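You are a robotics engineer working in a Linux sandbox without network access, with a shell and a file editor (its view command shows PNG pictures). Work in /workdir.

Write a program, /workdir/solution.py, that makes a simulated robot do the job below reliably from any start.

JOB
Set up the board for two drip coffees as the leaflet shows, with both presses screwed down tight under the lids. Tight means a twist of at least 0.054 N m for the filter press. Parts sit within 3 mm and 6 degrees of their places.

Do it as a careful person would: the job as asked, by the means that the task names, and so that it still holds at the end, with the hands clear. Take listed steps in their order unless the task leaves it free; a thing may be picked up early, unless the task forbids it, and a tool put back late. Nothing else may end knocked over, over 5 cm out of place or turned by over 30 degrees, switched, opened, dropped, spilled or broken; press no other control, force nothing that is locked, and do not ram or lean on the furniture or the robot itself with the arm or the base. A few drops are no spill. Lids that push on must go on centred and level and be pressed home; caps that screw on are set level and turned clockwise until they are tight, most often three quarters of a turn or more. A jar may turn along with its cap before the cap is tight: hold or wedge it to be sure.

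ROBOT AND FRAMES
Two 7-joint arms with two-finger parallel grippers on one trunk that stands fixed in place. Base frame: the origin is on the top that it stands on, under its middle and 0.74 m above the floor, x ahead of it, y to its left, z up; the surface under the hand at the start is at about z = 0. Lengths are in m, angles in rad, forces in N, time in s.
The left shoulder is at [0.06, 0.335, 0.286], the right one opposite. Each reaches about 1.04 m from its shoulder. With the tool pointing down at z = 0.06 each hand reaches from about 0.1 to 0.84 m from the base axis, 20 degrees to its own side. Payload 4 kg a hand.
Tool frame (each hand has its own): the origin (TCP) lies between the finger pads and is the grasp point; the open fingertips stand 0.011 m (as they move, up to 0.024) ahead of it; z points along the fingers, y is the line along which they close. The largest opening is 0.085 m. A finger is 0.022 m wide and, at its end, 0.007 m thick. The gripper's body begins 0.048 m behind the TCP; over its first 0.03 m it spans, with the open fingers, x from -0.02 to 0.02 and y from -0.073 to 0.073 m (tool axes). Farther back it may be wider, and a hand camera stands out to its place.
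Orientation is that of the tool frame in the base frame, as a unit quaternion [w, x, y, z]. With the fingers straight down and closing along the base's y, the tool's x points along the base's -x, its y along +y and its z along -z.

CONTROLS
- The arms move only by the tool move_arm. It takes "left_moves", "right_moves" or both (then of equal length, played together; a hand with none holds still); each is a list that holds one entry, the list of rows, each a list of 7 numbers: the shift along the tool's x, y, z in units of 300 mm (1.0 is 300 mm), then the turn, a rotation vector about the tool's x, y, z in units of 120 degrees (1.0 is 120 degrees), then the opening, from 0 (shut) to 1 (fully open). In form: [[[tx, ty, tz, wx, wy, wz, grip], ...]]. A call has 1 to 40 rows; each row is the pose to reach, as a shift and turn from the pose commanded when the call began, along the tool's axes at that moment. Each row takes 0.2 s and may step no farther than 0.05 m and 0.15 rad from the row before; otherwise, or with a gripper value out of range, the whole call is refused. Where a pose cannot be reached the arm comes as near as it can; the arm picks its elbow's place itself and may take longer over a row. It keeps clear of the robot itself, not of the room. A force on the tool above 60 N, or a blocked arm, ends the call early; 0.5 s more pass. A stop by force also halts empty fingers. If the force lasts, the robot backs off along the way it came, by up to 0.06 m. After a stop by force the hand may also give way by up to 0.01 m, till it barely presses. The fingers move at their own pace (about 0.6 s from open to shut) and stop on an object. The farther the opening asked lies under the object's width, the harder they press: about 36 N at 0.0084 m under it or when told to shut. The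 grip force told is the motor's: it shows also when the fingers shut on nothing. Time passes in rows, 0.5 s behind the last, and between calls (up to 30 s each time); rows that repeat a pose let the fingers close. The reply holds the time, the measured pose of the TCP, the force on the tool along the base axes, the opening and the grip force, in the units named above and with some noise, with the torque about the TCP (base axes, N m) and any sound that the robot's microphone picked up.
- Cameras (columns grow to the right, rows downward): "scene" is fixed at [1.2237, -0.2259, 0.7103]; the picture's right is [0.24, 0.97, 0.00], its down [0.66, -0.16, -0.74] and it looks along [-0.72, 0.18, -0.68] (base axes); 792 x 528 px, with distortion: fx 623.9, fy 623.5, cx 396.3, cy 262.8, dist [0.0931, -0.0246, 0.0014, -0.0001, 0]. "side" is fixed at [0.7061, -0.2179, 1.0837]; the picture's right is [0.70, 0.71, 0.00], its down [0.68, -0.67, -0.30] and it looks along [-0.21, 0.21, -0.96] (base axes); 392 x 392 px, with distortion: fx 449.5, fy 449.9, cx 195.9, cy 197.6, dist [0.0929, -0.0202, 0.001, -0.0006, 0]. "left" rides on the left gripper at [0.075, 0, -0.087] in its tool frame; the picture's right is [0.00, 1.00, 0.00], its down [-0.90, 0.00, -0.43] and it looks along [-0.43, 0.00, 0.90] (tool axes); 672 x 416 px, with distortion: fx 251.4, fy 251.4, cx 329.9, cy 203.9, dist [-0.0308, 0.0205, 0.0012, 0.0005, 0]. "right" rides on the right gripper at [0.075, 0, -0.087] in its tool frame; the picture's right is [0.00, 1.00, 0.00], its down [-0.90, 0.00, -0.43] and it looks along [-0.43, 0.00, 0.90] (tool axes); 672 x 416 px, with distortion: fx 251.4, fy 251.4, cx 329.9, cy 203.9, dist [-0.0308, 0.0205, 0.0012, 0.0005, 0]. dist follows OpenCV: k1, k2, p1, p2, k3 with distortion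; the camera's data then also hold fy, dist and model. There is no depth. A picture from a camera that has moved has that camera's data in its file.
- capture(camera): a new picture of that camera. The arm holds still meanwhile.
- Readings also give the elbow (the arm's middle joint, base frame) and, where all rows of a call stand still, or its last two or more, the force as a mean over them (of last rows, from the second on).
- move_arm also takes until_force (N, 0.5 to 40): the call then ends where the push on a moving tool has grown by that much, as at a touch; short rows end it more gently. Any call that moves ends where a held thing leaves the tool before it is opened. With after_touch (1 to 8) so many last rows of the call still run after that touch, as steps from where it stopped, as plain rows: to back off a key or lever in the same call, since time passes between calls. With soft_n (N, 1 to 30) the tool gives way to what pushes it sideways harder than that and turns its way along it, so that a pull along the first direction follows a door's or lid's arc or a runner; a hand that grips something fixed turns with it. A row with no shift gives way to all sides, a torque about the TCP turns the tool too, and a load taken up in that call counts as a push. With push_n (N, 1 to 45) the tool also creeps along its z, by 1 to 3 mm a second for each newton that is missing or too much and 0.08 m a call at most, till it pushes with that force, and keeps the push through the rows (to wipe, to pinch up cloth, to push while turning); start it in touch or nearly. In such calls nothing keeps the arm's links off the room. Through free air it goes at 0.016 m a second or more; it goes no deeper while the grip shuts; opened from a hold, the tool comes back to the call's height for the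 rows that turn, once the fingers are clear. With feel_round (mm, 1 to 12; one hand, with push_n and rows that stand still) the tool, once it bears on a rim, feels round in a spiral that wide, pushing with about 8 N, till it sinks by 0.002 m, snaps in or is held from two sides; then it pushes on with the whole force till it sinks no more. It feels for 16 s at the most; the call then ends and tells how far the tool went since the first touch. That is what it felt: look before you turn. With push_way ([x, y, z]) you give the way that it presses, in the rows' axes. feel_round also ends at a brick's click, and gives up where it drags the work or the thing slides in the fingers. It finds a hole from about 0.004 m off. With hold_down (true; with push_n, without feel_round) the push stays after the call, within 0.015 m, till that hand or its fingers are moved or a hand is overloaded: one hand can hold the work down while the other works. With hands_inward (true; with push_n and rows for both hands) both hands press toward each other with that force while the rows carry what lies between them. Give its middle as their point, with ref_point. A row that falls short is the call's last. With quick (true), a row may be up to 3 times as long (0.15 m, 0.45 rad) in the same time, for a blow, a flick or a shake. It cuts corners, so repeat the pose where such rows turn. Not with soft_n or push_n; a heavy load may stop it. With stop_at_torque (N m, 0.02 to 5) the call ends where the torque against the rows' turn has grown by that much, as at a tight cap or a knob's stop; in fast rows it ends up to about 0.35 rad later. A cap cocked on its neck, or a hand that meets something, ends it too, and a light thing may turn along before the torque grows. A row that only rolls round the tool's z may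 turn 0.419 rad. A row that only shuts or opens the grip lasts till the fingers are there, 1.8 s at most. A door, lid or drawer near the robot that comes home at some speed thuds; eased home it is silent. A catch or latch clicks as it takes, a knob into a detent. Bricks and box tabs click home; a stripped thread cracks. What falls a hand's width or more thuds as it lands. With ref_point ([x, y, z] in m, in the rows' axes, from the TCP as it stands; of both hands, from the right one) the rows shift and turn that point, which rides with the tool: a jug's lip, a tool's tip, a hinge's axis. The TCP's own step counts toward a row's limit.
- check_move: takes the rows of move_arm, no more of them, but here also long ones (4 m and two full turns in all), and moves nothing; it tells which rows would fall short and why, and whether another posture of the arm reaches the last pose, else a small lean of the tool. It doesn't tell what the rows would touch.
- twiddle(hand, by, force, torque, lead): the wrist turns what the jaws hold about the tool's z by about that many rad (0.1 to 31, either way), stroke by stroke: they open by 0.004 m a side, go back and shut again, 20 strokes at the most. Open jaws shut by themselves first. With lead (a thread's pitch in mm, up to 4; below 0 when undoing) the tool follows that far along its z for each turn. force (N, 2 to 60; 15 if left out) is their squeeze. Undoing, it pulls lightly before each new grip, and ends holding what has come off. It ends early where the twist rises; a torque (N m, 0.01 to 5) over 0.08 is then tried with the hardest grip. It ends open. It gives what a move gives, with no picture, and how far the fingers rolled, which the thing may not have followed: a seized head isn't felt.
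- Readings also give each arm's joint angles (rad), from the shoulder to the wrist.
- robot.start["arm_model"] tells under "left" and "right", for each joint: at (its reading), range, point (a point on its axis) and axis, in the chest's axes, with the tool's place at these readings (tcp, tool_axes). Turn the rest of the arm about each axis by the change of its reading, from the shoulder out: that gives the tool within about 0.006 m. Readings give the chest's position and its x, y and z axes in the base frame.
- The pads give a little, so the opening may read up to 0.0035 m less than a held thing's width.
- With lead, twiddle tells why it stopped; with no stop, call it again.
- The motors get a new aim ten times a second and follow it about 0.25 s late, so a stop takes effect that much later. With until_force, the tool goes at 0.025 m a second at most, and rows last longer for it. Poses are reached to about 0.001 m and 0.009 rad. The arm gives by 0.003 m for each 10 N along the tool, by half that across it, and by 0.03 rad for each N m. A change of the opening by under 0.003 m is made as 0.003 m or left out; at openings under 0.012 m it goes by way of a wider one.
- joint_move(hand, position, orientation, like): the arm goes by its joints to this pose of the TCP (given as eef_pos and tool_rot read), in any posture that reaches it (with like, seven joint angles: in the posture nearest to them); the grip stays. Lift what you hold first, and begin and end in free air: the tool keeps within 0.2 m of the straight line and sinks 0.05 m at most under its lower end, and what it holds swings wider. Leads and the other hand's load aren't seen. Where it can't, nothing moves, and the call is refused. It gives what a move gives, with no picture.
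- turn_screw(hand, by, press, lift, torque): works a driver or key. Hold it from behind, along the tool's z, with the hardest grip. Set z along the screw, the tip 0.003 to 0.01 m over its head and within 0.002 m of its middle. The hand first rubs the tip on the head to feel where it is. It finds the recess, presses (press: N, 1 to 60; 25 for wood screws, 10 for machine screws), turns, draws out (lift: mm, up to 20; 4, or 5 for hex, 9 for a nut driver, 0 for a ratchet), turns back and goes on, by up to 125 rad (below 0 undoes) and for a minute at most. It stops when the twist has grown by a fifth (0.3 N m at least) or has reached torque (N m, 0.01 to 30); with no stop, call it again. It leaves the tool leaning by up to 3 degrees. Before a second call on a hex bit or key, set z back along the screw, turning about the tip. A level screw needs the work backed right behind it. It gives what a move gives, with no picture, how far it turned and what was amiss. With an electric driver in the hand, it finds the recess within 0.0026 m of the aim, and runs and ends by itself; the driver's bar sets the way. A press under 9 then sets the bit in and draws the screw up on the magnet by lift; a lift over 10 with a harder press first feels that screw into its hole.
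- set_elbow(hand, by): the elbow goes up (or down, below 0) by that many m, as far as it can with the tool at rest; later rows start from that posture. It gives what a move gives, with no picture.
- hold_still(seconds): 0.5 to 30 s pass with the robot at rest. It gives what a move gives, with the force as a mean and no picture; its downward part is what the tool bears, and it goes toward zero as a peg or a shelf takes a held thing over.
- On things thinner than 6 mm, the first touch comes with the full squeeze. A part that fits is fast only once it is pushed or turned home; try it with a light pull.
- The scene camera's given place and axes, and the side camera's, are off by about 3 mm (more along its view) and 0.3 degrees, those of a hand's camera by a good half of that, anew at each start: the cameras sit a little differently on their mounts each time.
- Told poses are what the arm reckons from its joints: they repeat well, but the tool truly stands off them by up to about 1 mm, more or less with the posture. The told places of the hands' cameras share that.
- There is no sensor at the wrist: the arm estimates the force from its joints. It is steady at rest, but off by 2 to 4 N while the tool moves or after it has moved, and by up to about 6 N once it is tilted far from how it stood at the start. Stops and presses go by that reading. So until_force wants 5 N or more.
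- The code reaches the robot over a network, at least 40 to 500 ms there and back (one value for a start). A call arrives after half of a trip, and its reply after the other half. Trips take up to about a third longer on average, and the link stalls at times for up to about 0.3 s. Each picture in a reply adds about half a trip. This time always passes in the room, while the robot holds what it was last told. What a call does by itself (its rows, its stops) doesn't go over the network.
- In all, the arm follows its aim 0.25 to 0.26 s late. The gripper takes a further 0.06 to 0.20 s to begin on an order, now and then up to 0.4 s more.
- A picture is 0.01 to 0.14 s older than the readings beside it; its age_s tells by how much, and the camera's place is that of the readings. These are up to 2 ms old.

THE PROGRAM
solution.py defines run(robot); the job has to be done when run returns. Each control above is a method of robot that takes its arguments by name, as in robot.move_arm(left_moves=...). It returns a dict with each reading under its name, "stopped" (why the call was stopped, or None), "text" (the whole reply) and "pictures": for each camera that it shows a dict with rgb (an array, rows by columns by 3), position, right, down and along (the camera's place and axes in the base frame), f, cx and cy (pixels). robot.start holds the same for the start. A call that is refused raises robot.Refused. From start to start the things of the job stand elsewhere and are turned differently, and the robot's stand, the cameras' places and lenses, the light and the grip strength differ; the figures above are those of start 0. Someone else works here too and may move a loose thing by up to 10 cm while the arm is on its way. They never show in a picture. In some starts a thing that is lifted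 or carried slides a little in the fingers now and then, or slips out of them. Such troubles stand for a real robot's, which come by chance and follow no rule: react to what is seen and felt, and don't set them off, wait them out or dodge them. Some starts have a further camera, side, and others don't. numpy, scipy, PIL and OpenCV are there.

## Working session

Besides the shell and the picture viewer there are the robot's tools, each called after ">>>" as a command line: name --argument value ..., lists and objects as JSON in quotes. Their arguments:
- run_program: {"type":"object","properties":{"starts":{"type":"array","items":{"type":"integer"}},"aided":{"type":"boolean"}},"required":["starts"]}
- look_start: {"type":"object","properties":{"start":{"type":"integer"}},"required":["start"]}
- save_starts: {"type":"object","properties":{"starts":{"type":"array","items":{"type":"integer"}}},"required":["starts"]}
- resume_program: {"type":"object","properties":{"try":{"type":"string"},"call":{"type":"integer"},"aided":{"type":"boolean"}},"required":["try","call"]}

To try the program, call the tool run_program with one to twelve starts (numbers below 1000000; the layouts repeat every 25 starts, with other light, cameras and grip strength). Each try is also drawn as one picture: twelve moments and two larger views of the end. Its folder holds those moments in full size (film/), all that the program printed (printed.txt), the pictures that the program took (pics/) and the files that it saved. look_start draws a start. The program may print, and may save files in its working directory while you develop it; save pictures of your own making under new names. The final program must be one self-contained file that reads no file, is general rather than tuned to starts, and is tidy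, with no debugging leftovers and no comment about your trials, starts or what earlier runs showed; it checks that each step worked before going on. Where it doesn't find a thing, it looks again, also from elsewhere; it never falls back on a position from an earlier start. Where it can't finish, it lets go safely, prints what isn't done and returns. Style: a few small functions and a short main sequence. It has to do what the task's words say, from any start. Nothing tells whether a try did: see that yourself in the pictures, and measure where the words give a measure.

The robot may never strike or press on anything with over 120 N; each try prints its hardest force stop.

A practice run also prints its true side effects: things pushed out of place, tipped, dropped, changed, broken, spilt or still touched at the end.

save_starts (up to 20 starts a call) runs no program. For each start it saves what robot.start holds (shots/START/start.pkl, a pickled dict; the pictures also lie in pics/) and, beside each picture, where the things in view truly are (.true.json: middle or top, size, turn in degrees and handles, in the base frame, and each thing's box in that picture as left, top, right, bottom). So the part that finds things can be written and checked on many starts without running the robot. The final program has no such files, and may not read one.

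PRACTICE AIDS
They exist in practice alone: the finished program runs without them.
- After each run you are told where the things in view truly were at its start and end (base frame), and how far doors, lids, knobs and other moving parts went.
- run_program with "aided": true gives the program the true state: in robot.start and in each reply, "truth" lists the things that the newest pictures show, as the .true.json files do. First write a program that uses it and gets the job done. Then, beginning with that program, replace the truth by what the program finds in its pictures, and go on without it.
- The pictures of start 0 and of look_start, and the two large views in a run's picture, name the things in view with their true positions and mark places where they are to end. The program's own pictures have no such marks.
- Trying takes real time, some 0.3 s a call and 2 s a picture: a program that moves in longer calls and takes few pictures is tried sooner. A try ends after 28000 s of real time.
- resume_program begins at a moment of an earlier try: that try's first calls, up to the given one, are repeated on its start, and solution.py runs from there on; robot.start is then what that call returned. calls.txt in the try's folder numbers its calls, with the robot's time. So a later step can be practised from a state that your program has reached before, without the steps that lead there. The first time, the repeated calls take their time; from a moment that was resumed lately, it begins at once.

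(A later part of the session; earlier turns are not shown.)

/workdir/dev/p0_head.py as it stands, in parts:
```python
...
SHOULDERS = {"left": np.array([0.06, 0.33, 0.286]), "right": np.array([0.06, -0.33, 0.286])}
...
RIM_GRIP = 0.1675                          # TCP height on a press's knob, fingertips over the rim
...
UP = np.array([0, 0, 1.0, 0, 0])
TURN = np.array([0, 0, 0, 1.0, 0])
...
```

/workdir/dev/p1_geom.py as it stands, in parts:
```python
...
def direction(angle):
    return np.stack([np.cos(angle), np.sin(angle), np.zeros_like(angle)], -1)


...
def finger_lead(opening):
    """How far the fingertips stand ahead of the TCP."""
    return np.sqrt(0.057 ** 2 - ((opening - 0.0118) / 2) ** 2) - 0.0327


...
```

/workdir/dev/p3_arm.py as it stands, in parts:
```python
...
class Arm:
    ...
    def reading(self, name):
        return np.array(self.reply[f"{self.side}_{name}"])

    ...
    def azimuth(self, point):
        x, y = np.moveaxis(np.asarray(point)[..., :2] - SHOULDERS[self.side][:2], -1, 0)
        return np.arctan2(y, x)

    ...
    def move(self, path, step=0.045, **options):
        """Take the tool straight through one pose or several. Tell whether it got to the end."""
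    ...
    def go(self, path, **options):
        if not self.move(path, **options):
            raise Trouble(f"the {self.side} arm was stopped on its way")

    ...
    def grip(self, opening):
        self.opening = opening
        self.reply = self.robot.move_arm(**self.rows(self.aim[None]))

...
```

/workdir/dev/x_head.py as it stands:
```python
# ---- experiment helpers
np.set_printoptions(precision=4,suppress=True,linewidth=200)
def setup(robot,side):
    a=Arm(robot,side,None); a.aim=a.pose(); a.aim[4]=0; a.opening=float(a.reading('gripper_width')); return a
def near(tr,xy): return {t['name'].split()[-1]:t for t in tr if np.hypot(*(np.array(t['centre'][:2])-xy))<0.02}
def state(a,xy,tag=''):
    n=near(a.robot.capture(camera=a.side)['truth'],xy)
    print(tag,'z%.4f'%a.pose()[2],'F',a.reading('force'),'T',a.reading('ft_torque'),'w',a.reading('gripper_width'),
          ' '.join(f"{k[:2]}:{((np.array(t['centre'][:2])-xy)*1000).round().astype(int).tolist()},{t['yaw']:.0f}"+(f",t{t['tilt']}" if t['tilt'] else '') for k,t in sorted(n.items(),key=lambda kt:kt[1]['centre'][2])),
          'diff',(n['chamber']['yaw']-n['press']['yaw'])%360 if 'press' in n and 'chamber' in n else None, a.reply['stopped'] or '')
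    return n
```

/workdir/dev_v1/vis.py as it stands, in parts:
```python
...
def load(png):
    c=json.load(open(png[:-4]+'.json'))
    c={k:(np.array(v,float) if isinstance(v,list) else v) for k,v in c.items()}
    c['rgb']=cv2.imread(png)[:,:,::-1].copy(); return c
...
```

>>> resume_program --try "022_start1" --call 303 --aided true

```text
start 1: the program crashed; ended at 542 s after 45 calls; force stops 0; side effects: none; picture: runs/023_start1/film.png
truly, at the start (base frame, m): coffee serving board middle [0.51, -0.113, 0.01], turned -11.0 degrees; coffee glass middle [0.512, 0.083, 0.036], turned 170.0 degrees; drip plate middle [0.302, 0.048, 0.009], turned 3.0 degrees; filter chamber middle [0.258, -0.126, 0.028], turned 40.0 degrees; filter lid middle [0.116, 0.031, 0.017], turned -143.0 degrees; coffee glass middle [0.708, -0.03, 0.036], turned 160.0 degrees; drip plate middle [0.662, -0.245, 0.009], turned 91.0 degrees; filter chamber middle [0.88, -0.154, 0.028], turned -54.0 degrees; filter lid middle [0.802, 0.038, 0.017], turned 122.0 degrees; condensed milk tin middle [0.417, 0.03, 0.023], turned 141.0 degrees; filter press middle [0.148, -0.056, 0.023], turned 105.0 degrees; filter press middle [0.678, 0.079, 0.023], turned -61.0 degrees; drip coffee leaflet middle [0.554, 0.295, 0.133], turned -1.0 degrees
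truly, at the end (base frame, m): coffee serving board middle [0.51, -0.113, 0.01], turned -11.0 degrees; coffee glass middle [0.428, -0.096, 0.048], turned 158.0 degrees; drip plate middle [0.429, -0.096, 0.087], turned -23.0 degrees; filter chamber middle [0.43, -0.096, 0.114], turned -10.0 degrees; filter lid middle [0.116, 0.031, 0.017], turned -143.0 degrees; coffee glass middle [0.594, -0.129, 0.048], turned 159.0 degrees; drip plate middle [0.594, -0.129, 0.087], turned 123.0 degrees; filter chamber middle [0.594, -0.13, 0.114], turned -11.0 degrees; filter lid middle [0.802, 0.038, 0.017], turned 122.0 degrees; condensed milk tin middle [0.511, -0.113, 0.035], turned 122.0 degrees; filter press middle [0.43, -0.096, 0.129], turned 84.0 degrees; filter press middle [0.678, 0.079, 0.023], turned -61.0 degrees; drip coffee leaflet middle [0.554, 0.295, 0.133], turned -1.0 degrees
160 pl:[1, 0],-23 ch:[1, 0],-11 pr:[1, 0],51 diff 298.0 
  turned z0.1757 F [-2.   1.3 10. ] T [-0.14 -0.11  0.04] w 0.0 gl:[0, 0],160 pl:[1, 0],-23 ch:[2, 0],-12 pr:[2, 1],-40 diff 28.0 
  lifted z0.1863 F [-1.2  1.7 -2.2] T [-0.1  -0.23 -0.05] w 0.0 gl:[0, 0],159 pl:[-1, -1],-23 ch:[0, 0],-12 pr:[0, 0],-41 diff 29.0 
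touch 0 0.1521
pressed 0 25 z0.1756 F [-3.4 -2.7 25.3] T [-0.14  0.13 -0.01] w 0.0 gl:[0, 0],159,t1 pl:[0, 0],-23,t1 ch:[1, 1],-12,t1 pr:[1, 1],-40,t1 diff 28.0 
  turned z0.1753 F [-3.8 -0.6 23.7] T [-0.18 -0.12 -0.06] w 0.0 gl:[1, 1],159 pl:[1, 0],-23 ch:[2, 1],-13,t1 pr:[2, 1],-132,t1 diff 119.0 
  lifted z0.1782 F [-0.4  0.8 -1.7] T [-0.07 -0.13 -0.04] w 0.0 gl:[1, 0],159 pl:[1, 1],-23 ch:[1, 1],-12 pr:[1, 1],-131 diff 119.0 
touch 0.008 0.1522
pressed 0.008 10 z0.1756 F [-0.7 -0.1  9.9] T [-0.01 -0.04 -0.02] w 0.0081 gl:[1, 1],160 pl:[0, 1],-23 ch:[0, 1],-11 pr:[0, 1],-71 diff 60.0 
  turned z0.1755 F [-2.   1.8  9.2] T [ 0.12 -0.35  0.07] w 0.0093 gl:[1, 0],159 pl:[2, -1],-24 ch:[2, -2],-13,t1 pr:[2, -2],-163,t1 diff 150.0 
  lifted z0.1858 F [-0.5  0.  -1.3] T [ 0.03 -0.16 -0.08] w 0.0081 gl:[1, 0],159 pl:[2, 1],-24 ch:[2, 1],-13 pr:[2, 1],-162 diff 149.0 
touch 0.008 0.1521
pressed 0.008 25 z0.1754 F [-2.8 -1.9 25.5] T [-0.14 -0.39 -0.03] w 0.0093 gl:[2, 1],159,t1 pl:[3, 2],-24,t1 ch:[4, 2],-13,t1 pr:[5, 2],-162,t2 diff 149.0 
  turned z0.1748 F [-3.3  1.2 24. ] T [-0.04 -0.03 -0.02] w 0.0096 gl:[1, 1],158 pl:[2, 2],-25 ch:[4, 1],-14,t1 pr:[4, 1],107,t1 diff 239.0 
  lifted z0.1774 F [-0.8  0.2 -2.4] T [-0.07 -0.12 -0.02] w 0.0081 gl:[1, 1],158 pl:[1, 2],-23 ch:[1, 3],-11 pr:[1, 3],109 diff 240.0 
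touch 0.012 0.1518
pressed 0.012 25 z0.1753 F [-2.1 -1.6 26.8] T [ 0.14  0.14 -0.01] w 0.0015 gl:[1, 1],159 pl:[1, 2],-23 ch:[1, 3],-10 pr:[1, 3],173 diff 177.0 
  turned z0.1725 F [-2.6  2.4 22.8] T [ 0.2  -0.05  0.01] w 0.0165 gl:[1, 1],158 pl:[3, 1],-23 ch:[4, 0],-11 pr:[4, 0],83,t1 diff 266.0 
Traceback (most recent call last):
  File "solution.py", line 427, in run
    a.go(P(top+0.015,-0.8),step=0.005); state(a,xy,'  lifted')
    ~~~~^^^^^^^^^^^^^^^^^^^^^^^^^^^^^^
  File "solution.py", line 292, in go
    raise Trouble(f"the {self.side} arm was stopped on its way")
<run_path>.Trouble: the right arm was stopped on its way
```

```bash
cd /workdir && cat > dev/x1.py <<'EOF'
def bear_down(arm,pose,force,verbose=False):
    inward=-direction(arm.azimuth(pose)); idle=arm.reading('force')[2]
    for _ in range(8):
        lacking=force-(arm.reading('force')[2]-idle)
        if lacking<1.5: break
        depth=min(lacking/2000,0.004); drift=(arm.pose()-pose)[:2]
        arm.go(arm.aim+[*(0.3*depth*inward[:2]-0.7*drift),-depth,0,0],step=0.002)
        if verbose: print('   cmd',((arm.aim-pose)[:3]*1000).round(1),'is',((arm.pose()-pose)[:3]*1000).round(1),arm.reading('force'))
def run(robot):
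    side=min(SHOULDERS,key=lambda s:robot.start[s+'_eef_pos'][2]) if 'left_eef_pos' in robot.start else 'right'
    if 'left_eef_pos' not in robot.start:
        robot.start=robot.hold_still(seconds=0.5); side=min(SHOULDERS,key=lambda s:robot.start[s+'_eef_pos'][2])
    a=setup(robot,side); xy=a.pose()[:2]; az=a.azimuth(xy)
    n=state(a,xy,'start'); d0=(n['chamber']['yaw']-n['press']['yaw'])%360; turned=0; last=d0
    P=lambda z,h:np.r_[xy,z,az+h,0]
    def count(n):
        nonlocal turned,last
        d=(n['chamber']['yaw']-n['press']['yaw'])%360; turned+=(d-last+90)%360-90; last=d; print('      turned',turned)
    a.grip(0.03)
    for k in range(12):
        s=min(2.4,np.radians(1440-45-turned))
        if s<0.1: break
        a.go(P(RIM_GRIP+0.005,s/2)); a.go(P(RIM_GRIP,s/2)); a.grip(0); pose=a.aim
        bear_down(a,pose,[7,5,3,7][min(k,3)],k<1)
        a.go(a.aim-s*(TURN+UP*0.001/2/np.pi)); f=a.reading('force'); z=a.pose()[2]
        a.go(P(z+0.0005,-s/2),step=0.003); a.grip(0.03); a.go(P(RIM_GRIP+0.005,-s/2))
        count(state(a,xy,f'stroke {k} {f} {z:.4f} q3 {a.reading("joint angles")[2]}'))
    for opening,F in [(0,14),(0,22),(0.008,22)]:
        top=0.1487+finger_lead(opening)
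        a.go(P(top+0.012,0.3)); a.grip(opening)
        a.move(P(top-0.003,0.3),step=0.001,until_force=5); z=a.pose()[2]; a.go(P(z+0.0005,0.3))
        print('touch',opening,round(z-finger_lead(opening),4))
        pose=a.aim; bear_down(a,pose,F,True); count(state(a,xy,f'pressed {opening} {F}'))
        for k in range(4):
            a.go(a.aim-0.25*TURN); count(state(a,xy,'  turned'))
        a.go(np.r_[pose[:3],a.aim[3:]],step=0.003); a.go(a.aim+UP*0.012); count(state(a,xy,'  lifted'))
EOF
cat dev/p0_head.py dev/p1_geom.py dev/p3_arm.py dev/x_head.py dev/x1.py > solution.py
```

```text
(no output)
```

>>> resume_program --try "022_start1" --call 303 --aided true

```text
start 1: the program ran to its end; ended at 743 s after 170 calls; force stops 0; side effects: none; picture: runs/024_start1/film.png
truly, at the start (base frame, m): coffee serving board middle [0.51, -0.113, 0.01], turned -11.0 degrees; coffee glass middle [0.512, 0.083, 0.036], turned 170.0 degrees; drip plate middle [0.302, 0.048, 0.009], turned 3.0 degrees; filter chamber middle [0.258, -0.126, 0.028], turned 40.0 degrees; filter lid middle [0.116, 0.031, 0.017], turned -143.0 degrees; coffee glass middle [0.708, -0.03, 0.036], turned 160.0 degrees; drip plate middle [0.662, -0.245, 0.009], turned 91.0 degrees; filter chamber middle [0.88, -0.154, 0.028], turned -54.0 degrees; filter lid middle [0.802, 0.038, 0.017], turned 122.0 degrees; condensed milk tin middle [0.417, 0.03, 0.023], turned 141.0 degrees; filter press middle [0.148, -0.056, 0.023], turned 105.0 degrees; filter press middle [0.678, 0.079, 0.023], turned -61.0 degrees; drip coffee leaflet middle [0.554, 0.295, 0.133], turned -1.0 degrees
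truly, at the end (base frame, m): coffee serving board middle [0.51, -0.113, 0.01], turned -11.0 degrees; coffee glass middle [0.427, -0.097, 0.048], turned 152.0 degrees; drip plate middle [0.428, -0.097, 0.087], turned -51.0 degrees; filter chamber middle [0.429, -0.097, 0.114], turned -65.0 degrees; filter lid middle [0.116, 0.031, 0.017], turned -143.0 degrees; coffee glass middle [0.594, -0.129, 0.048], turned 159.0 degrees; drip plate middle [0.594, -0.129, 0.087], turned 123.0 degrees; filter chamber middle [0.594, -0.13, 0.114], turned -11.0 degrees; filter lid middle [0.802, 0.038, 0.017], turned 122.0 degrees; condensed milk tin middle [0.511, -0.113, 0.035], turned 122.0 degrees; filter press middle [0.429, -0.097, 0.127], turned -2.0 degrees; filter press middle [0.678, 0.079, 0.023], turned -61.0 degrees; drip coffee leaflet middle [0.554, 0.295, 0.133], turned -1.0 degrees
1, 0],-38 ch:[0, 0],-40 pr:[0, 0],27 diff 293.0 
      turned 1435.0
touch 0 0.149
   cmd [-1.5 -1.1 -4. ] is [ 0.1  0.3 -0.6] [0.1 0.4 4.3]
   cmd [-2.6 -1.9 -8. ] is [-0.6 -0.4 -0.6] [ 0.5  1.1 11.3]
   cmd [ -3.2  -2.3 -12. ] is [-0.2 -0.4 -0.8] [-0.7  0.3 18.8]
   cmd [ -3.4  -2.3 -13.6] is [-0.6 -0.6 -0.9] [-0.3  0.7 20.4]
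   cmd [ -3.2  -2.  -14.3] is [ 0.  -0.2 -1. ] [-1.7 -0.3 22.4]
pressed 0 22 z0.1725 F [-1.7 -0.3 22.4] T [-0.13 -0.05 -0.01] w 0.0 gl:[0, -1],156 pl:[1, 0],-38 ch:[0, 0],-40 pr:[0, 0],27 diff 293.0 
      turned 1435.0
  turned z0.1725 F [-1.  -1.5 22.4] T [-0.04 -0.01  0.08] w 0.0 gl:[0, -1],156 pl:[0, 0],-38 ch:[0, 1],-42 pr:[0, 1],20 diff 298.0 
      turned 1440.0
  turned z0.1724 F [-1.6 -0.9 22.4] T [-0.24 -0.03  0.06] w 0.0 gl:[0, 0],156 pl:[1, 1],-39 ch:[1, 1],-44 pr:[1, 1],18 diff 298.0 
      turned 1440.0
  turned z0.1724 F [-1.1 -2.6 22.7] T [ 0.09 -0.11  0.14] w 0.0 gl:[0, 0],155 pl:[0, 1],-41 ch:[0, 2],-48 pr:[0, 2],15 diff 297.0 
      turned 1439.0
  turned z0.1725 F [-1.6 -2.1 22.5] T [ 0.11 -0.06  0.12] w 0.0 gl:[0, 0],154 pl:[0, 1],-45 ch:[0, 2],-54 pr:[0, 2],9 diff 297.0 
      turned 1439.0
  lifted z0.1851 F [-0.7 -0.4 -1.6] T [ 0.06 -0.2   0.02] w 0.0 gl:[0, 0],154 pl:[1, 0],-45 ch:[1, 0],-54 pr:[1, 0],9 diff 297.0 
      turned 1439.0
touch 0.008 0.1492
   cmd [-1.5 -0.9 -4. ] is [-0.4  0.2 -0.8] [0.3 1.1 4.5]
   cmd [-2.2 -1.7 -8. ] is [-0.7  0.2 -1.1] [ 0.1  0.6 11.5]
   cmd [ -2.8  -2.5 -12. ] is [-0.6  0.  -1.3] [-0.6  1.3 19.2]
   cmd [ -2.7  -2.7 -13.3] is [-0.6 -0.1 -1.3] [-0.8  1.4 20.9]
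pressed 0.008 22 z0.1727 F [-0.8  1.4 20.9] T [0.07 0.03 0.01] w 0.0081 gl:[0, 0],154 pl:[0, -1],-45 ch:[0, 0],-54 pr:[0, 0],9 diff 297.0 
      turned 1439.0
  turned z0.1728 F [-1.3 -0.2 20.4] T [0.1  0.16 0.08] w 0.0081 gl:[1, 0],154 pl:[0, -1],-46 ch:[1, 0],-55 pr:[1, 0],7 diff 298.0 
      turned 1440.0
  turned z0.1727 F [-1.6 -0.8 20.6] T [0.07 0.01 0.1 ] w 0.0081 gl:[1, 0],153 pl:[1, 0],-47 ch:[1, 1],-58,t1 pr:[1, 1],4,t1 diff 298.0 
      turned 1440.0
  turned z0.1727 F [-2.5 -0.9 21.6] T [ 0.12 -0.12  0.13] w 0.0081 gl:[1, 0],153 pl:[1, 0],-48 ch:[2, 1],-61 pr:[2, 1],2,t1 diff 297.0 
      turned 1439.0
  turned z0.1726 F [-1.3  1.  20. ] T [ 0.1  -0.13  0.  ] w 0.0075 gl:[1, 0],152 pl:[2, 0],-51 ch:[3, 1],-65 pr:[3, 1],-2 diff 297.0 
      turned 1439.0
  lifted z0.1861 F [-0.1  0.4 -2.7] T [-0.01 -0.06  0.01] w 0.0081 gl:[1, 0],152 pl:[2, 0],-51 ch:[3, 0],-65 pr:[3, 0],-2 diff 297.0 
      turned 1439.0
```

```bash
cd /workdir && cat $(ls -d runs/* | tail -1)/printed.txt | cut -c1-220
```

```text
start z0.2570 F [-0.7  0.7 -1.6] T [-0.02 -0.13 -0.06] w 0.0375 gl:[1, 0],160 pl:[2, 0],-23 ch:[1, 0],-11 pr:[1, 0],51 diff 298.0 
   cmd [-1.3 -0.7 -3.5] is [ 0.1  0.  -0.8] [0.2 0.2 4.3]
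   cmd [-1.6 -0.9 -4.5] is [ 0.2 -0.1 -0.7] [0.1 0.1 6.3]
stroke 0 [-1.3  0.8  5.7] 0.1664 q3 0.344 z0.1721 F [ 0.   1.4 -2.6] T [-0.08  0.03 -0.04] w 0.0297 gl:[1, -1],159 pl:[2, 0],-23 ch:[1, 0],-12 pr:[1, 0],-86 diff 74.0 
      turned 136.0
stroke 1 [-0.2  1.4  4.8] 0.1664 q3 0.346 z0.1722 F [-0.1  0.5 -2.3] T [-0.1  -0.01  0.01] w 0.03 gl:[1, -1],159 pl:[2, 0],-23 ch:[1, -1],-14 pr:[1, -1],136 diff 210.0 
      turned 272.0
stroke 2 [-0.3 -0.1  2.7] 0.1669 q3 0.368 z0.1726 F [ 0.   0.4 -2.2] T [ 0.02 -0.07 -0.07] w 0.03 gl:[1, -1],159 pl:[1, 0],-26 ch:[1, 0],-17 pr:[1, 0],-1 diff 344.0 
      turned 406.0
stroke 3 [-0.2  0.6  6. ] 0.1665 q3 0.384 z0.1724 F [-0.9  0.5 -2.4] T [ 0.03 -0.22 -0.14] w 0.03 gl:[1, -1],159 pl:[1, 0],-26 ch:[1, 0],-19 pr:[1, 0],-138 diff 119.0 
      turned 541.0
stroke 4 [-0.6 -1.3  6.4] 0.1662 q3 0.407 z0.1718 F [-0.3 -0.3 -0.8] T [ 0.12 -0.13 -0.1 ] w 0.03 gl:[0, -1],158 pl:[1, 0],-26 ch:[1, 0],-20 pr:[1, 0],85 diff 255.0 
      turned 677.0
stroke 5 [-0.6  0.9  5.5] 0.1663 q3 0.426 z0.1722 F [-0.8  0.7 -2.7] T [-0.12 -0.18  0.01] w 0.03 gl:[0, -1],158 pl:[1, 0],-26 ch:[1, 0],-21 pr:[1, 0],-51 diff 30.0 
      turned 812.0
stroke 6 [-1.  -0.3  5.3] 0.1659 q3 0.431 z0.1720 F [-0.3  0.4 -2.1] T [-0.03 -0.23 -0.05] w 0.03 gl:[0, -1],158 pl:[1, 0],-27 ch:[0, 0],-23 pr:[0, 0],173 diff 164.0 
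      turned 946.0
stroke 7 [-0.9 -0.3  6.5] 0.1659 q3 0.469 z0.1721 F [-1.2  0.1 -2.7] T [ 0.06 -0.22 -0.06] w 0.0297 gl:[0, -1],158 pl:[1, 0],-27 ch:[0, 0],-24 pr:[0, 0],37 diff 299.0 
      turned 1081.0
stroke 8 [-0.6  1.4  5.3] 0.1664 q3 0.468 z0.1726 F [-1.2 -0.2 -1.7] T [ 0.16 -0.22 -0.02] w 0.0297 gl:[0, -1],158 pl:[1, 0],-27 ch:[0, 0],-25 pr:[0, 0],-100 diff 75.0 
      turned 1217.0
stroke 9 [-1.6  0.2  6.4] 0.1660 q3 0.499 z0.1724 F [-1.2  0.2 -2.7] T [-0.11 -0.3  -0.06] w 0.03 gl:[0, -1],157 pl:[1, 0],-28 ch:[0, 0],-27 pr:[0, 0],122 diff 211.0 
      turned 1353.0
stroke 10 [0.3 1.1 7. ] 0.1665 q3 0.281 z0.1721 F [-0.8  1.2 -1.8] T [-0.09 -0.17 -0.07] w 0.03 gl:[0, -1],157 pl:[1, 0],-28 ch:[0, 0],-27 pr:[0, 0],81 diff 252.0 
      turned 1394.0
touch 0 0.1492
   cmd [-1.6 -1.  -4. ] is [-0.5 -0.4 -0.7] [0.8 0.8 4.4]
   cmd [-2.2 -1.4 -8. ] is [-0.1 -0.3 -0.9] [-0.2  0.3 11.9]
   cmd [-2.4 -1.3 -9.1] is [-0.2  0.  -1. ] [ 0.2 -0.1 13.8]
pressed 0 14 z0.1727 F [ 0.2 -0.1 13.8] T [-0.15  0.06 -0.02] w 0.0 gl:[0, -1],157 pl:[1, 0],-28 ch:[0, 0],-27 pr:[0, 0],81 diff 252.0 
      turned 1394.0
  turned z0.1727 F [-0.6  1.3 11.9] T [-0.12 -0.03  0.02] w 0.0 gl:[0, -1],157 pl:[1, 0],-28 ch:[0, 0],-27 pr:[0, 0],67 diff 266.0 
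      turned 1408.0
  turned z0.1726 F [-0.4  1.  13.6] T [-0.05  0.02  0.04] w 0.0 gl:[0, -1],157 pl:[1, 0],-28 ch:[1, 0],-28 pr:[0, 0],53 diff 279.0 
      turned 1421.0
  turned z0.1728 F [-0.1  0.5 14. ] T [-0.14 -0.11  0.04] w 0.0 gl:[0, -1],157 pl:[1, 0],-29 ch:[1, 0],-30 pr:[1, 0],39 diff 291.0 
      turned 1433.0
  turned z0.1728 F [ 0.6  0.7 13. ] T [-0.07  0.02  0.08] w 0.0 gl:[0, -1],156 pl:[0, 0],-38 ch:[0, 0],-40 pr:[0, 0],27 diff 293.0 
      turned 1435.0
  lifted z0.1853 F [-1.   0.7 -2.6] T [-0.03 -0.2  -0.04] w 0.0 gl:[0, -1],156 pl:[1, 0],-38 ch:[0, 0],-40 pr:[0, 0],27 diff 293.0 
      turned 1435.0
touch 0 0.149
   cmd [-1.5 -1.1 -4. ] is [ 0.1  0.3 -0.6] [0.1 0.4 4.3]
   cmd [-2.6 -1.9 -8. ] is [-0.6 -0.4 -0.6] [ 0.5  1.1 11.3]
   cmd [ -3.2  -2.3 -12. ] is [-0.2 -0.4 -0.8] [-0.7  0.3 18.8]
   cmd [ -3.4  -2.3 -13.6] is [-0.6 -0.6 -0.9] [-0.3  0.7 20.4]
   cmd [ -3.2  -2.  -14.3] is [ 0.  -0.2 -1. ] [-1.7 -0.3 22.4]
pressed 0 22 z0.1725 F [-1.7 -0.3 22.4] T [-0.13 -0.05 -0.01] w 0.0 gl:[0, -1],156 pl:[1, 0],-38 ch:[0, 0],-40 pr:[0, 0],27 diff 293.0 
      turned 1435.0
  turned z0.1725 F [-1.  -1.5 22.4] T [-0.04 -0.01  0.08] w 0.0 gl:[0, -1],156 pl:[0, 0],-38 ch:[0, 1],-42 pr:[0, 1],20 diff 298.0 
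      turned 1440.0
  turned z0.1724 F [-1.6 -0.9 22.4] T [-0.24 -0.03  0.06] w 0.0 gl:[0, 0],156 pl:[1, 1],-39 ch:[1, 1],-44 pr:[1, 1],18 diff 298.0 
      turned 1440.0
  turned z0.1724 F [-1.1 -2.6 22.7] T [ 0.09 -0.11  0.14] w 0.0 gl:[0, 0],155 pl:[0, 1],-41 ch:[0, 2],-48 pr:[0, 2],15 diff 297.0 
      turned 1439.0
  turned z0.1725 F [-1.6 -2.1 22.5] T [ 0.11 -0.06  0.12] w 0.0 gl:[0, 0],154 pl:[0, 1],-45 ch:[0, 2],-54 pr:[0, 2],9 diff 297.0 
      turned 1439.0
  lifted z0.1851 F [-0.7 -0.4 -1.6] T [ 0.06 -0.2   0.02] w 0.0 gl:[0, 0],154 pl:[1, 0],-45 ch:[1, 0],-54 pr:[1, 0],9 diff 297.0 
      turned 1439.0
touch 0.008 0.1492
   cmd [-1.5 -0.9 -4. ] is [-0.4  0.2 -0.8] [0.3 1.1 4.5]
   cmd [-2.2 -1.7 -8. ] is [-0.7  0.2 -1.1] [ 0.1  0.6 11.5]
   cmd [ -2.8  -2.5 -12. ] is [-0.6  0.  -1.3] [-0.6  1.3 19.2]
   cmd [ -2.7  -2.7 -13.3] is [-0.6 -0.1 -1.3] [-0.8  1.4 20.9]
pressed 0.008 22 z0.1727 F [-0.8  1.4 20.9] T [0.07 0.03 0.01] w 0.0081 gl:[0, 0],154 pl:[0, -1],-45 ch:[0, 0],-54 pr:[0, 0],9 diff 297.0 
      turned 1439.0
  turned z0.1728 F [-1.3 -0.2 20.4] T [0.1  0.16 0.08] w 0.0081 gl:[1, 0],154 pl:[0, -1],-46 ch:[1, 0],-55 pr:[1, 0],7 diff 298.0 
      turned 1440.0
  turned z0.1727 F [-1.6 -0.8 20.6] T [0.07 0.01 0.1 ] w 0.0081 gl:[1, 0],153 pl:[1, 0],-47 ch:[1, 1],-58,t1 pr:[1, 1],4,t1 diff 298.0 
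      turned 1440.0
  turned z0.1727 F [-2.5 -0.9 21.6] T [ 0.12 -0.12  0.13] w 0.0081 gl:[1, 0],153 pl:[1, 0],-48 ch:[2, 1],-61 pr:[2, 1],2,t1 diff 297.0 
      turned 1439.0
  turned z0.1726 F [-1.3  1.  20. ] T [ 0.1  -0.13  0.  ] w 0.0075 gl:[1, 0],152 pl:[2, 0],-51 ch:[3, 1],-65 pr:[3, 1],-2 diff 297.0 
      turned 1439.0
  lifted z0.1861 F [-0.1  0.4 -2.7] T [-0.01 -0.06  0.01] w 0.0081 gl:[1, 0],152 pl:[2, 0],-51 ch:[3, 0],-65 pr:[3, 0],-2 diff 297.0 
      turned 1439.0
```

```bash
cd /workdir && cat > dev/data.py <<'EOF'
import pickle,glob,os,sys,numpy as np,cv2
sys.path.insert(0,'/workdir/dev')
from vis import load
def captures(run):
    """list of dict(n,tags,png,truth,cam,arm state)"""
    L=pickle.load(open(f'/workdir/runs/{run}/log.pkl','rb')); out=[]; st={}
    for e in L:
        r=e['reply']
        if 'left_eef_pos' in r: st=r
        if e['name']=='capture':
            cam=e['kw']['camera']; f=f"/workdir/runs/{run}/pics/{e['n']:03d}_{cam}.png"
            if os.path.exists(f): out.append(dict(n=e['n'],tags=[t.split(':')[0] for t in e['tags']],lines=e['tags'],png=f,truth=r.get('truth',[]),cam=cam,state=st))
    return out
RUNS=['019_start0']+[f'022_start{i}' for i in (1,2,3,5,7,8,9,12,15,17,18,21)]
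def montage(ims,cols,path,scale=1.0):
    h=max(i.shape[0] for i in ims); w=max(i.shape[1] for i in ims); rows=-(-len(ims)//cols)
    M=np.zeros((rows*h,cols*w,3),np.uint8)
    for k,i in enumerate(ims): M[k//cols*h:k//cols*h+i.shape[0],k%cols*w:k%cols*w+i.shape[1]]=i
    if scale!=1: M=cv2.resize(M,None,fx=scale,fy=scale,interpolation=cv2.INTER_AREA if scale<1 else cv2.INTER_CUBIC)
    cv2.imwrite(path,M)
EOF
python3 - <<'EOF'
import sys; sys.path.insert(0,'/workdir/dev')
from data import *
for r in RUNS:
    C=captures(r); print(r,len(C))
C=captures('022_start3')
for c in C[:34]: print(c['n'],c['cam'],c['lines'][:3])
S=[cv2.imread(c['png']) for c in C if 'overlook' in c['tags']][:8]
montage(S,2,'/workdir/v/a.png')
EOF
```

```text
019_start0 11
022_start1 15
022_start2 16
022_start3 27
022_start5 17
022_start7 6
022_start8 22
022_start9 20
022_start12 36
022_start15 28
022_start17 25
022_start18 5
022_start21 23
24 right ['look:443', 'overlook:452', 'survey:462']
65 left ['look:443', 'calibrate:480', 'run:730']
75 left ['look:443', 'pick:514', 'fetch:598']
90 left ['look:443', 'lower:547', 'seat:623']
94 left ['look:443', 'install:699', 'run:736']
107 left ['look:443', 'pick:533', 'fetch:598']
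112 left ['look:443', 'seat:614', 'install:698']
119 left ['look:443', 'install:699', 'run:736']
140 left ['look:443', 'set_aside:581', 'fetch:597']
156 left ['look:443', 'pick:522', 'fetch:598']
179 left ['look:443', 'pick:514', 'fetch:598']
182 left ['look:443', 'pick:522', 'fetch:598']
184 left ['look:443', 'pick:531', 'fetch:598']
186 left ['look:443', 'pick:533', 'fetch:598']
210 left ['look:443', 'pick:533', 'fetch:598']
233 left ['look:443', 'pick:533', 'fetch:598']
315 left ['look:443', 'seat:614', 'install:698']
318 left ['look:443', 'lower:547', 'seat:623']
322 left ['look:443', 'install:699', 'run:736']
356 left ['look:443', 'screw_down:676', 'install:702']
411 left ['look:443', 'screw_down:676', 'install:702']
423 left ['look:443', 'screw_down:676', 'install:702']
439 left ['look:443', 'screw_down:676', 'install:702']
485 left ['look:443', 'screw_down:676', 'install:702']
503 left ['look:443', 'screw_down:676', 'install:702']
507 left ['look:443', 'screw_down:676', 'install:702']
546 left ['look:443', 'overlook:452', 'survey:462']
```

View /workdir/v/a.png

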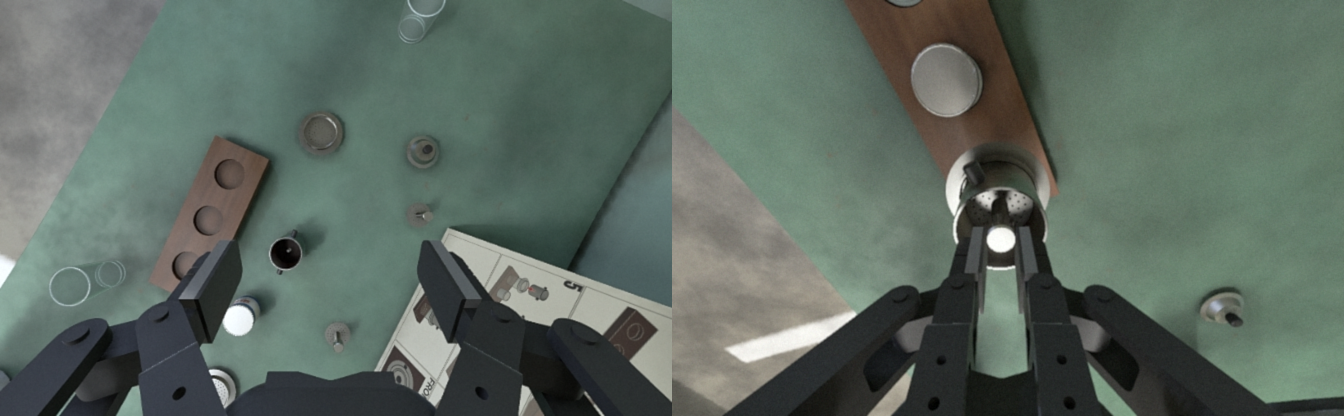

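```bash
cd /workdir && ls runs/022_start3/pics/*.png | wc -l; ls runs/022_start3/pics/*.png | head -40 | xargs -n1 basename | tr '\n' ' '; grep -c capture runs/022_start3/calls.txt; grep capture runs/022_start3/calls.txt | head -36 | cut -d' ' -f1 | tr '\n' ' '; cat runs/022_start3/pics/000_left.json
```

```text
158
000_left.png 000_right.png 000_scene.png 000_side.png 019_right.png 024_right.png 027_right.png 031_right.png 042_left.png 047_left.png 051_left.png 054_left.png 055_scene.png 056_side.png 061_left.png 065_left.png 071_left.png 075_left.png 079_left.png 083_left.png 090_left.png 094_left.png 096_left.png 098_left.png 104_left.png 107_left.png 112_left.png 119_left.png 122_left.png 125_left.png 127_left.png 132_left.png 136_left.png 140_left.png 148_left.png 151_left.png 154_left.png 156_left.png 164_left.png 166_left.png 154
14 18 21 24 33 37 40 43 44 45 49 53 58 62 65 69 75 78 80 82 87 90 94 100 103 105 107 112 115 119 126 129 131 133 140 142 {"position": [0.3904, 0.2805, 0.3909], "right": [0.0004, 1.0, -0.0005], "down": [0.9028, -0.0001, 0.4301], "along": [0.4301, -0.0006, -0.9028], "f": 251.4, "cx": 329.9, "cy": 203.9, "fy": 251.4, "dist": [-0.0308, 0.0205, 0.0012, 0.0005, 0], "model": "radial", "age_s": 0.048}
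```

```bash
cd /workdir && python3 - <<'EOF'
import re
s=open('dev/data.py').read()
s=s.replace("out=[]; st={}","out=[]; st={}\n    F=sorted((f for f in glob.glob(f'/workdir/runs/{run}/pics/*.png') if not os.path.basename(f).startswith('000')),key=lambda f:int(os.path.basename(f).split('_')[0]))")
s=s.replace("""cam=e['kw']['camera']; f=f"/workdir/runs/{run}/pics/{e['n']:03d}_{cam}.png"
            if os.path.exists(f): out""","""cam=e['kw']['camera']
            if len(out)>=len(F): break
            f=F[len(out)]; assert cam in f,(f,e['n'])
            out""")
open('dev/data.py','w').write(s)
EOF
python3 - <<'EOF'
import sys; sys.path.insert(0,'/workdir/dev')
from data import *
from collections import Counter
cnt=Counter()
for r in RUNS:
    C=captures(r); print(r,len(C),end='; ')
    if r!='019_start0': cnt.update(c['lines'][1] if c['tags'][0]=='look' else c['lines'][0] for c in C)
print(cnt)
C=captures('022_start3')
S=[cv2.imread(c['png']) for c in C if 'overlook' in c['tags']][:8]
montage(S,2,'/workdir/v/a.png')
EOF
```

```text
019_start0 106; 022_start1 140; 022_start2 94; 022_start3 154; 022_start5 135; 022_start7 71; 022_start8 167; 022_start9 130; 022_start12 166; 022_start15 231; 022_start17 156; 022_start18 89; 022_start21 136; Counter({'overlook:452': 445, 'screw_down:676': 155, 'pick:514': 130, 'pick:522': 121, 'pick:531': 120, 'pick:533': 117, 'survey:465': 116, 'lower:547': 110, 'seat:614': 85, 'install:699': 85, 'calibrate:480': 72, 'screw_down:686': 67, 'set_aside:581': 26, 'recover:709': 10, 'recover:710': 10})
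```

View /workdir/v/a.png

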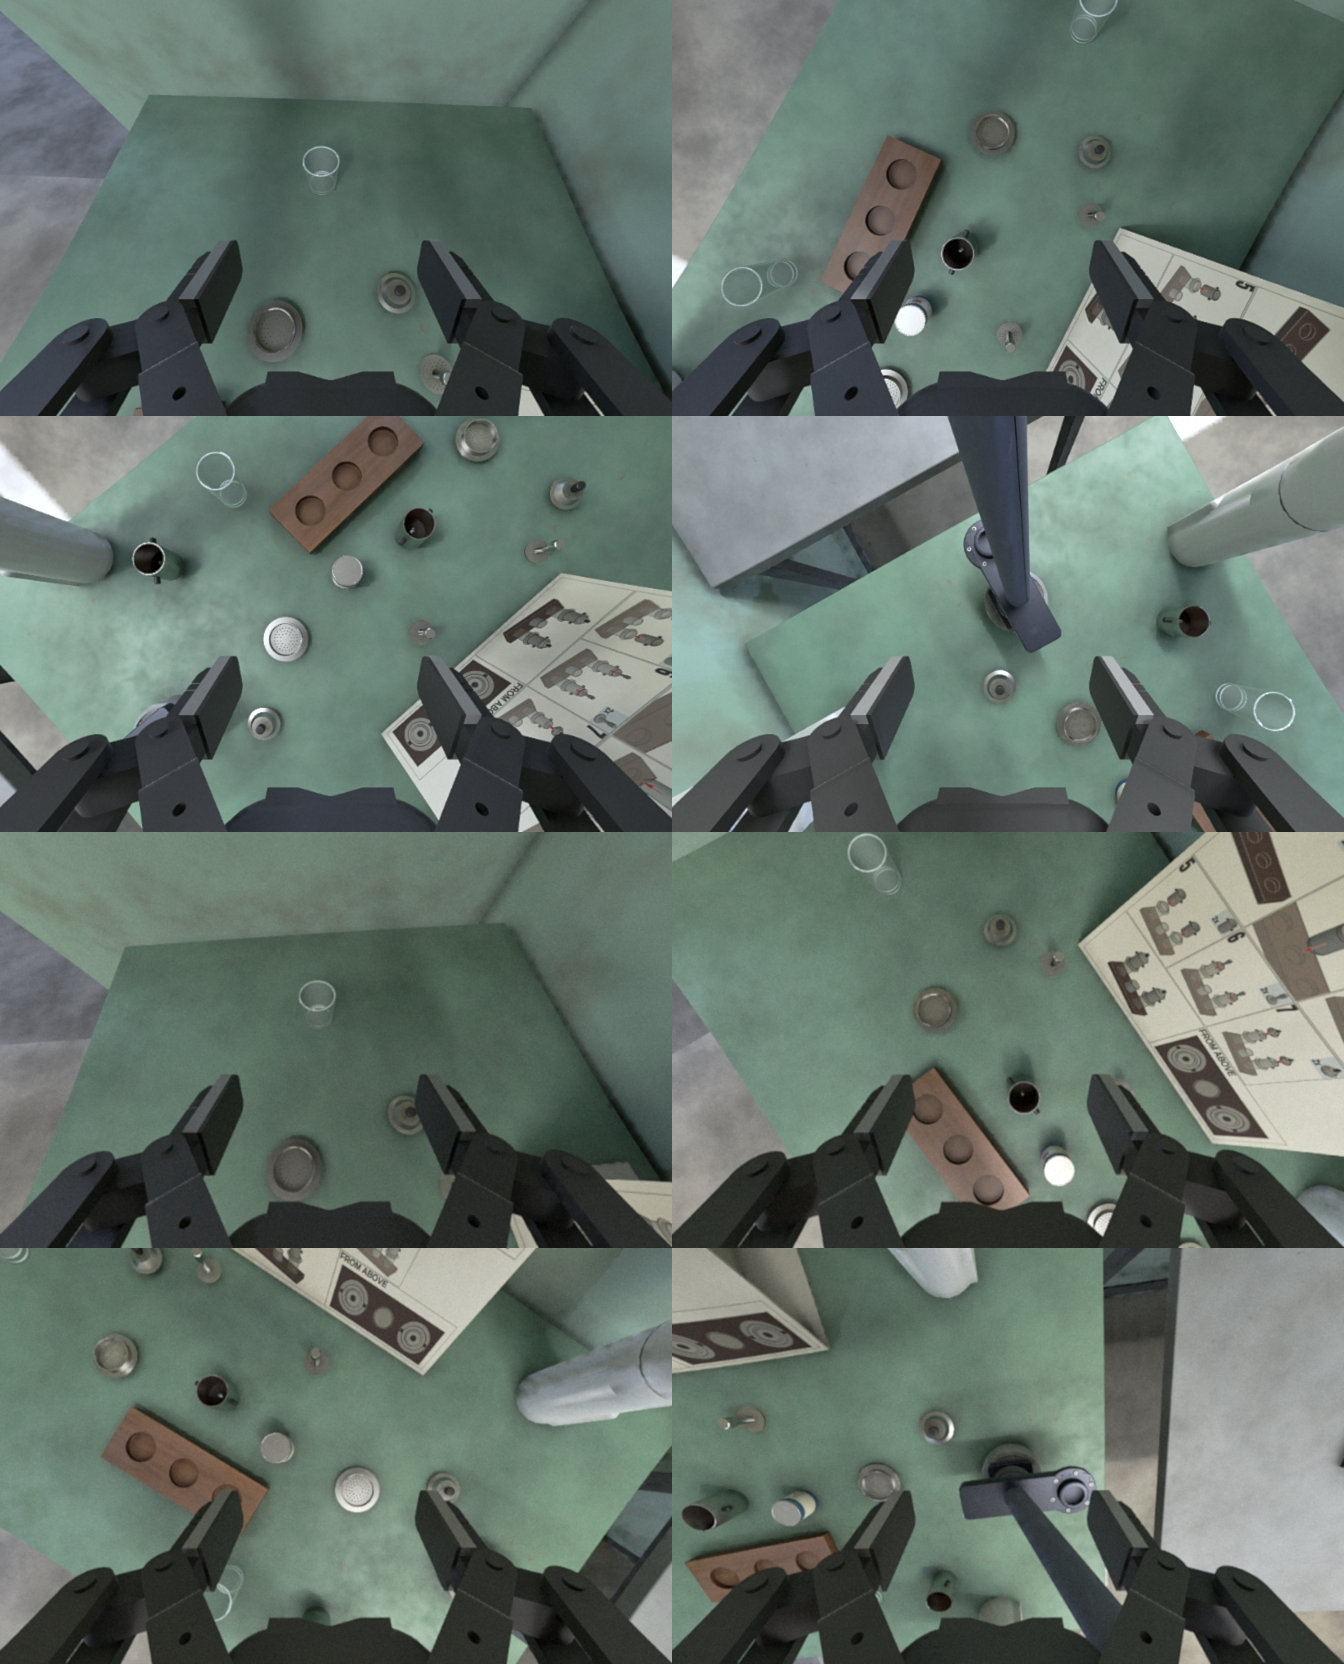

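```bash
cd /workdir && python3 - <<'EOF'
import sys; sys.path.insert(0,'/workdir/dev')
from data import *
S=[cv2.imread(f'shots/{i}/pics/000_scene.png') for i in range(1,40,2)]
print([s.shape for s in S][:3]); print([sorted(pickle.load(open(f'shots/{i}/start.pkl','rb'))['pictures']) for i in range(40) if len(pickle.load(open(f'shots/{i}/start.pkl','rb'))['pictures'])!=4])
montage(S,4,'/workdir/v/a.png',0.5)
EOF
```

```text
[(528, 792, 3), (528, 792, 3), (528, 792, 3)]
[]
```

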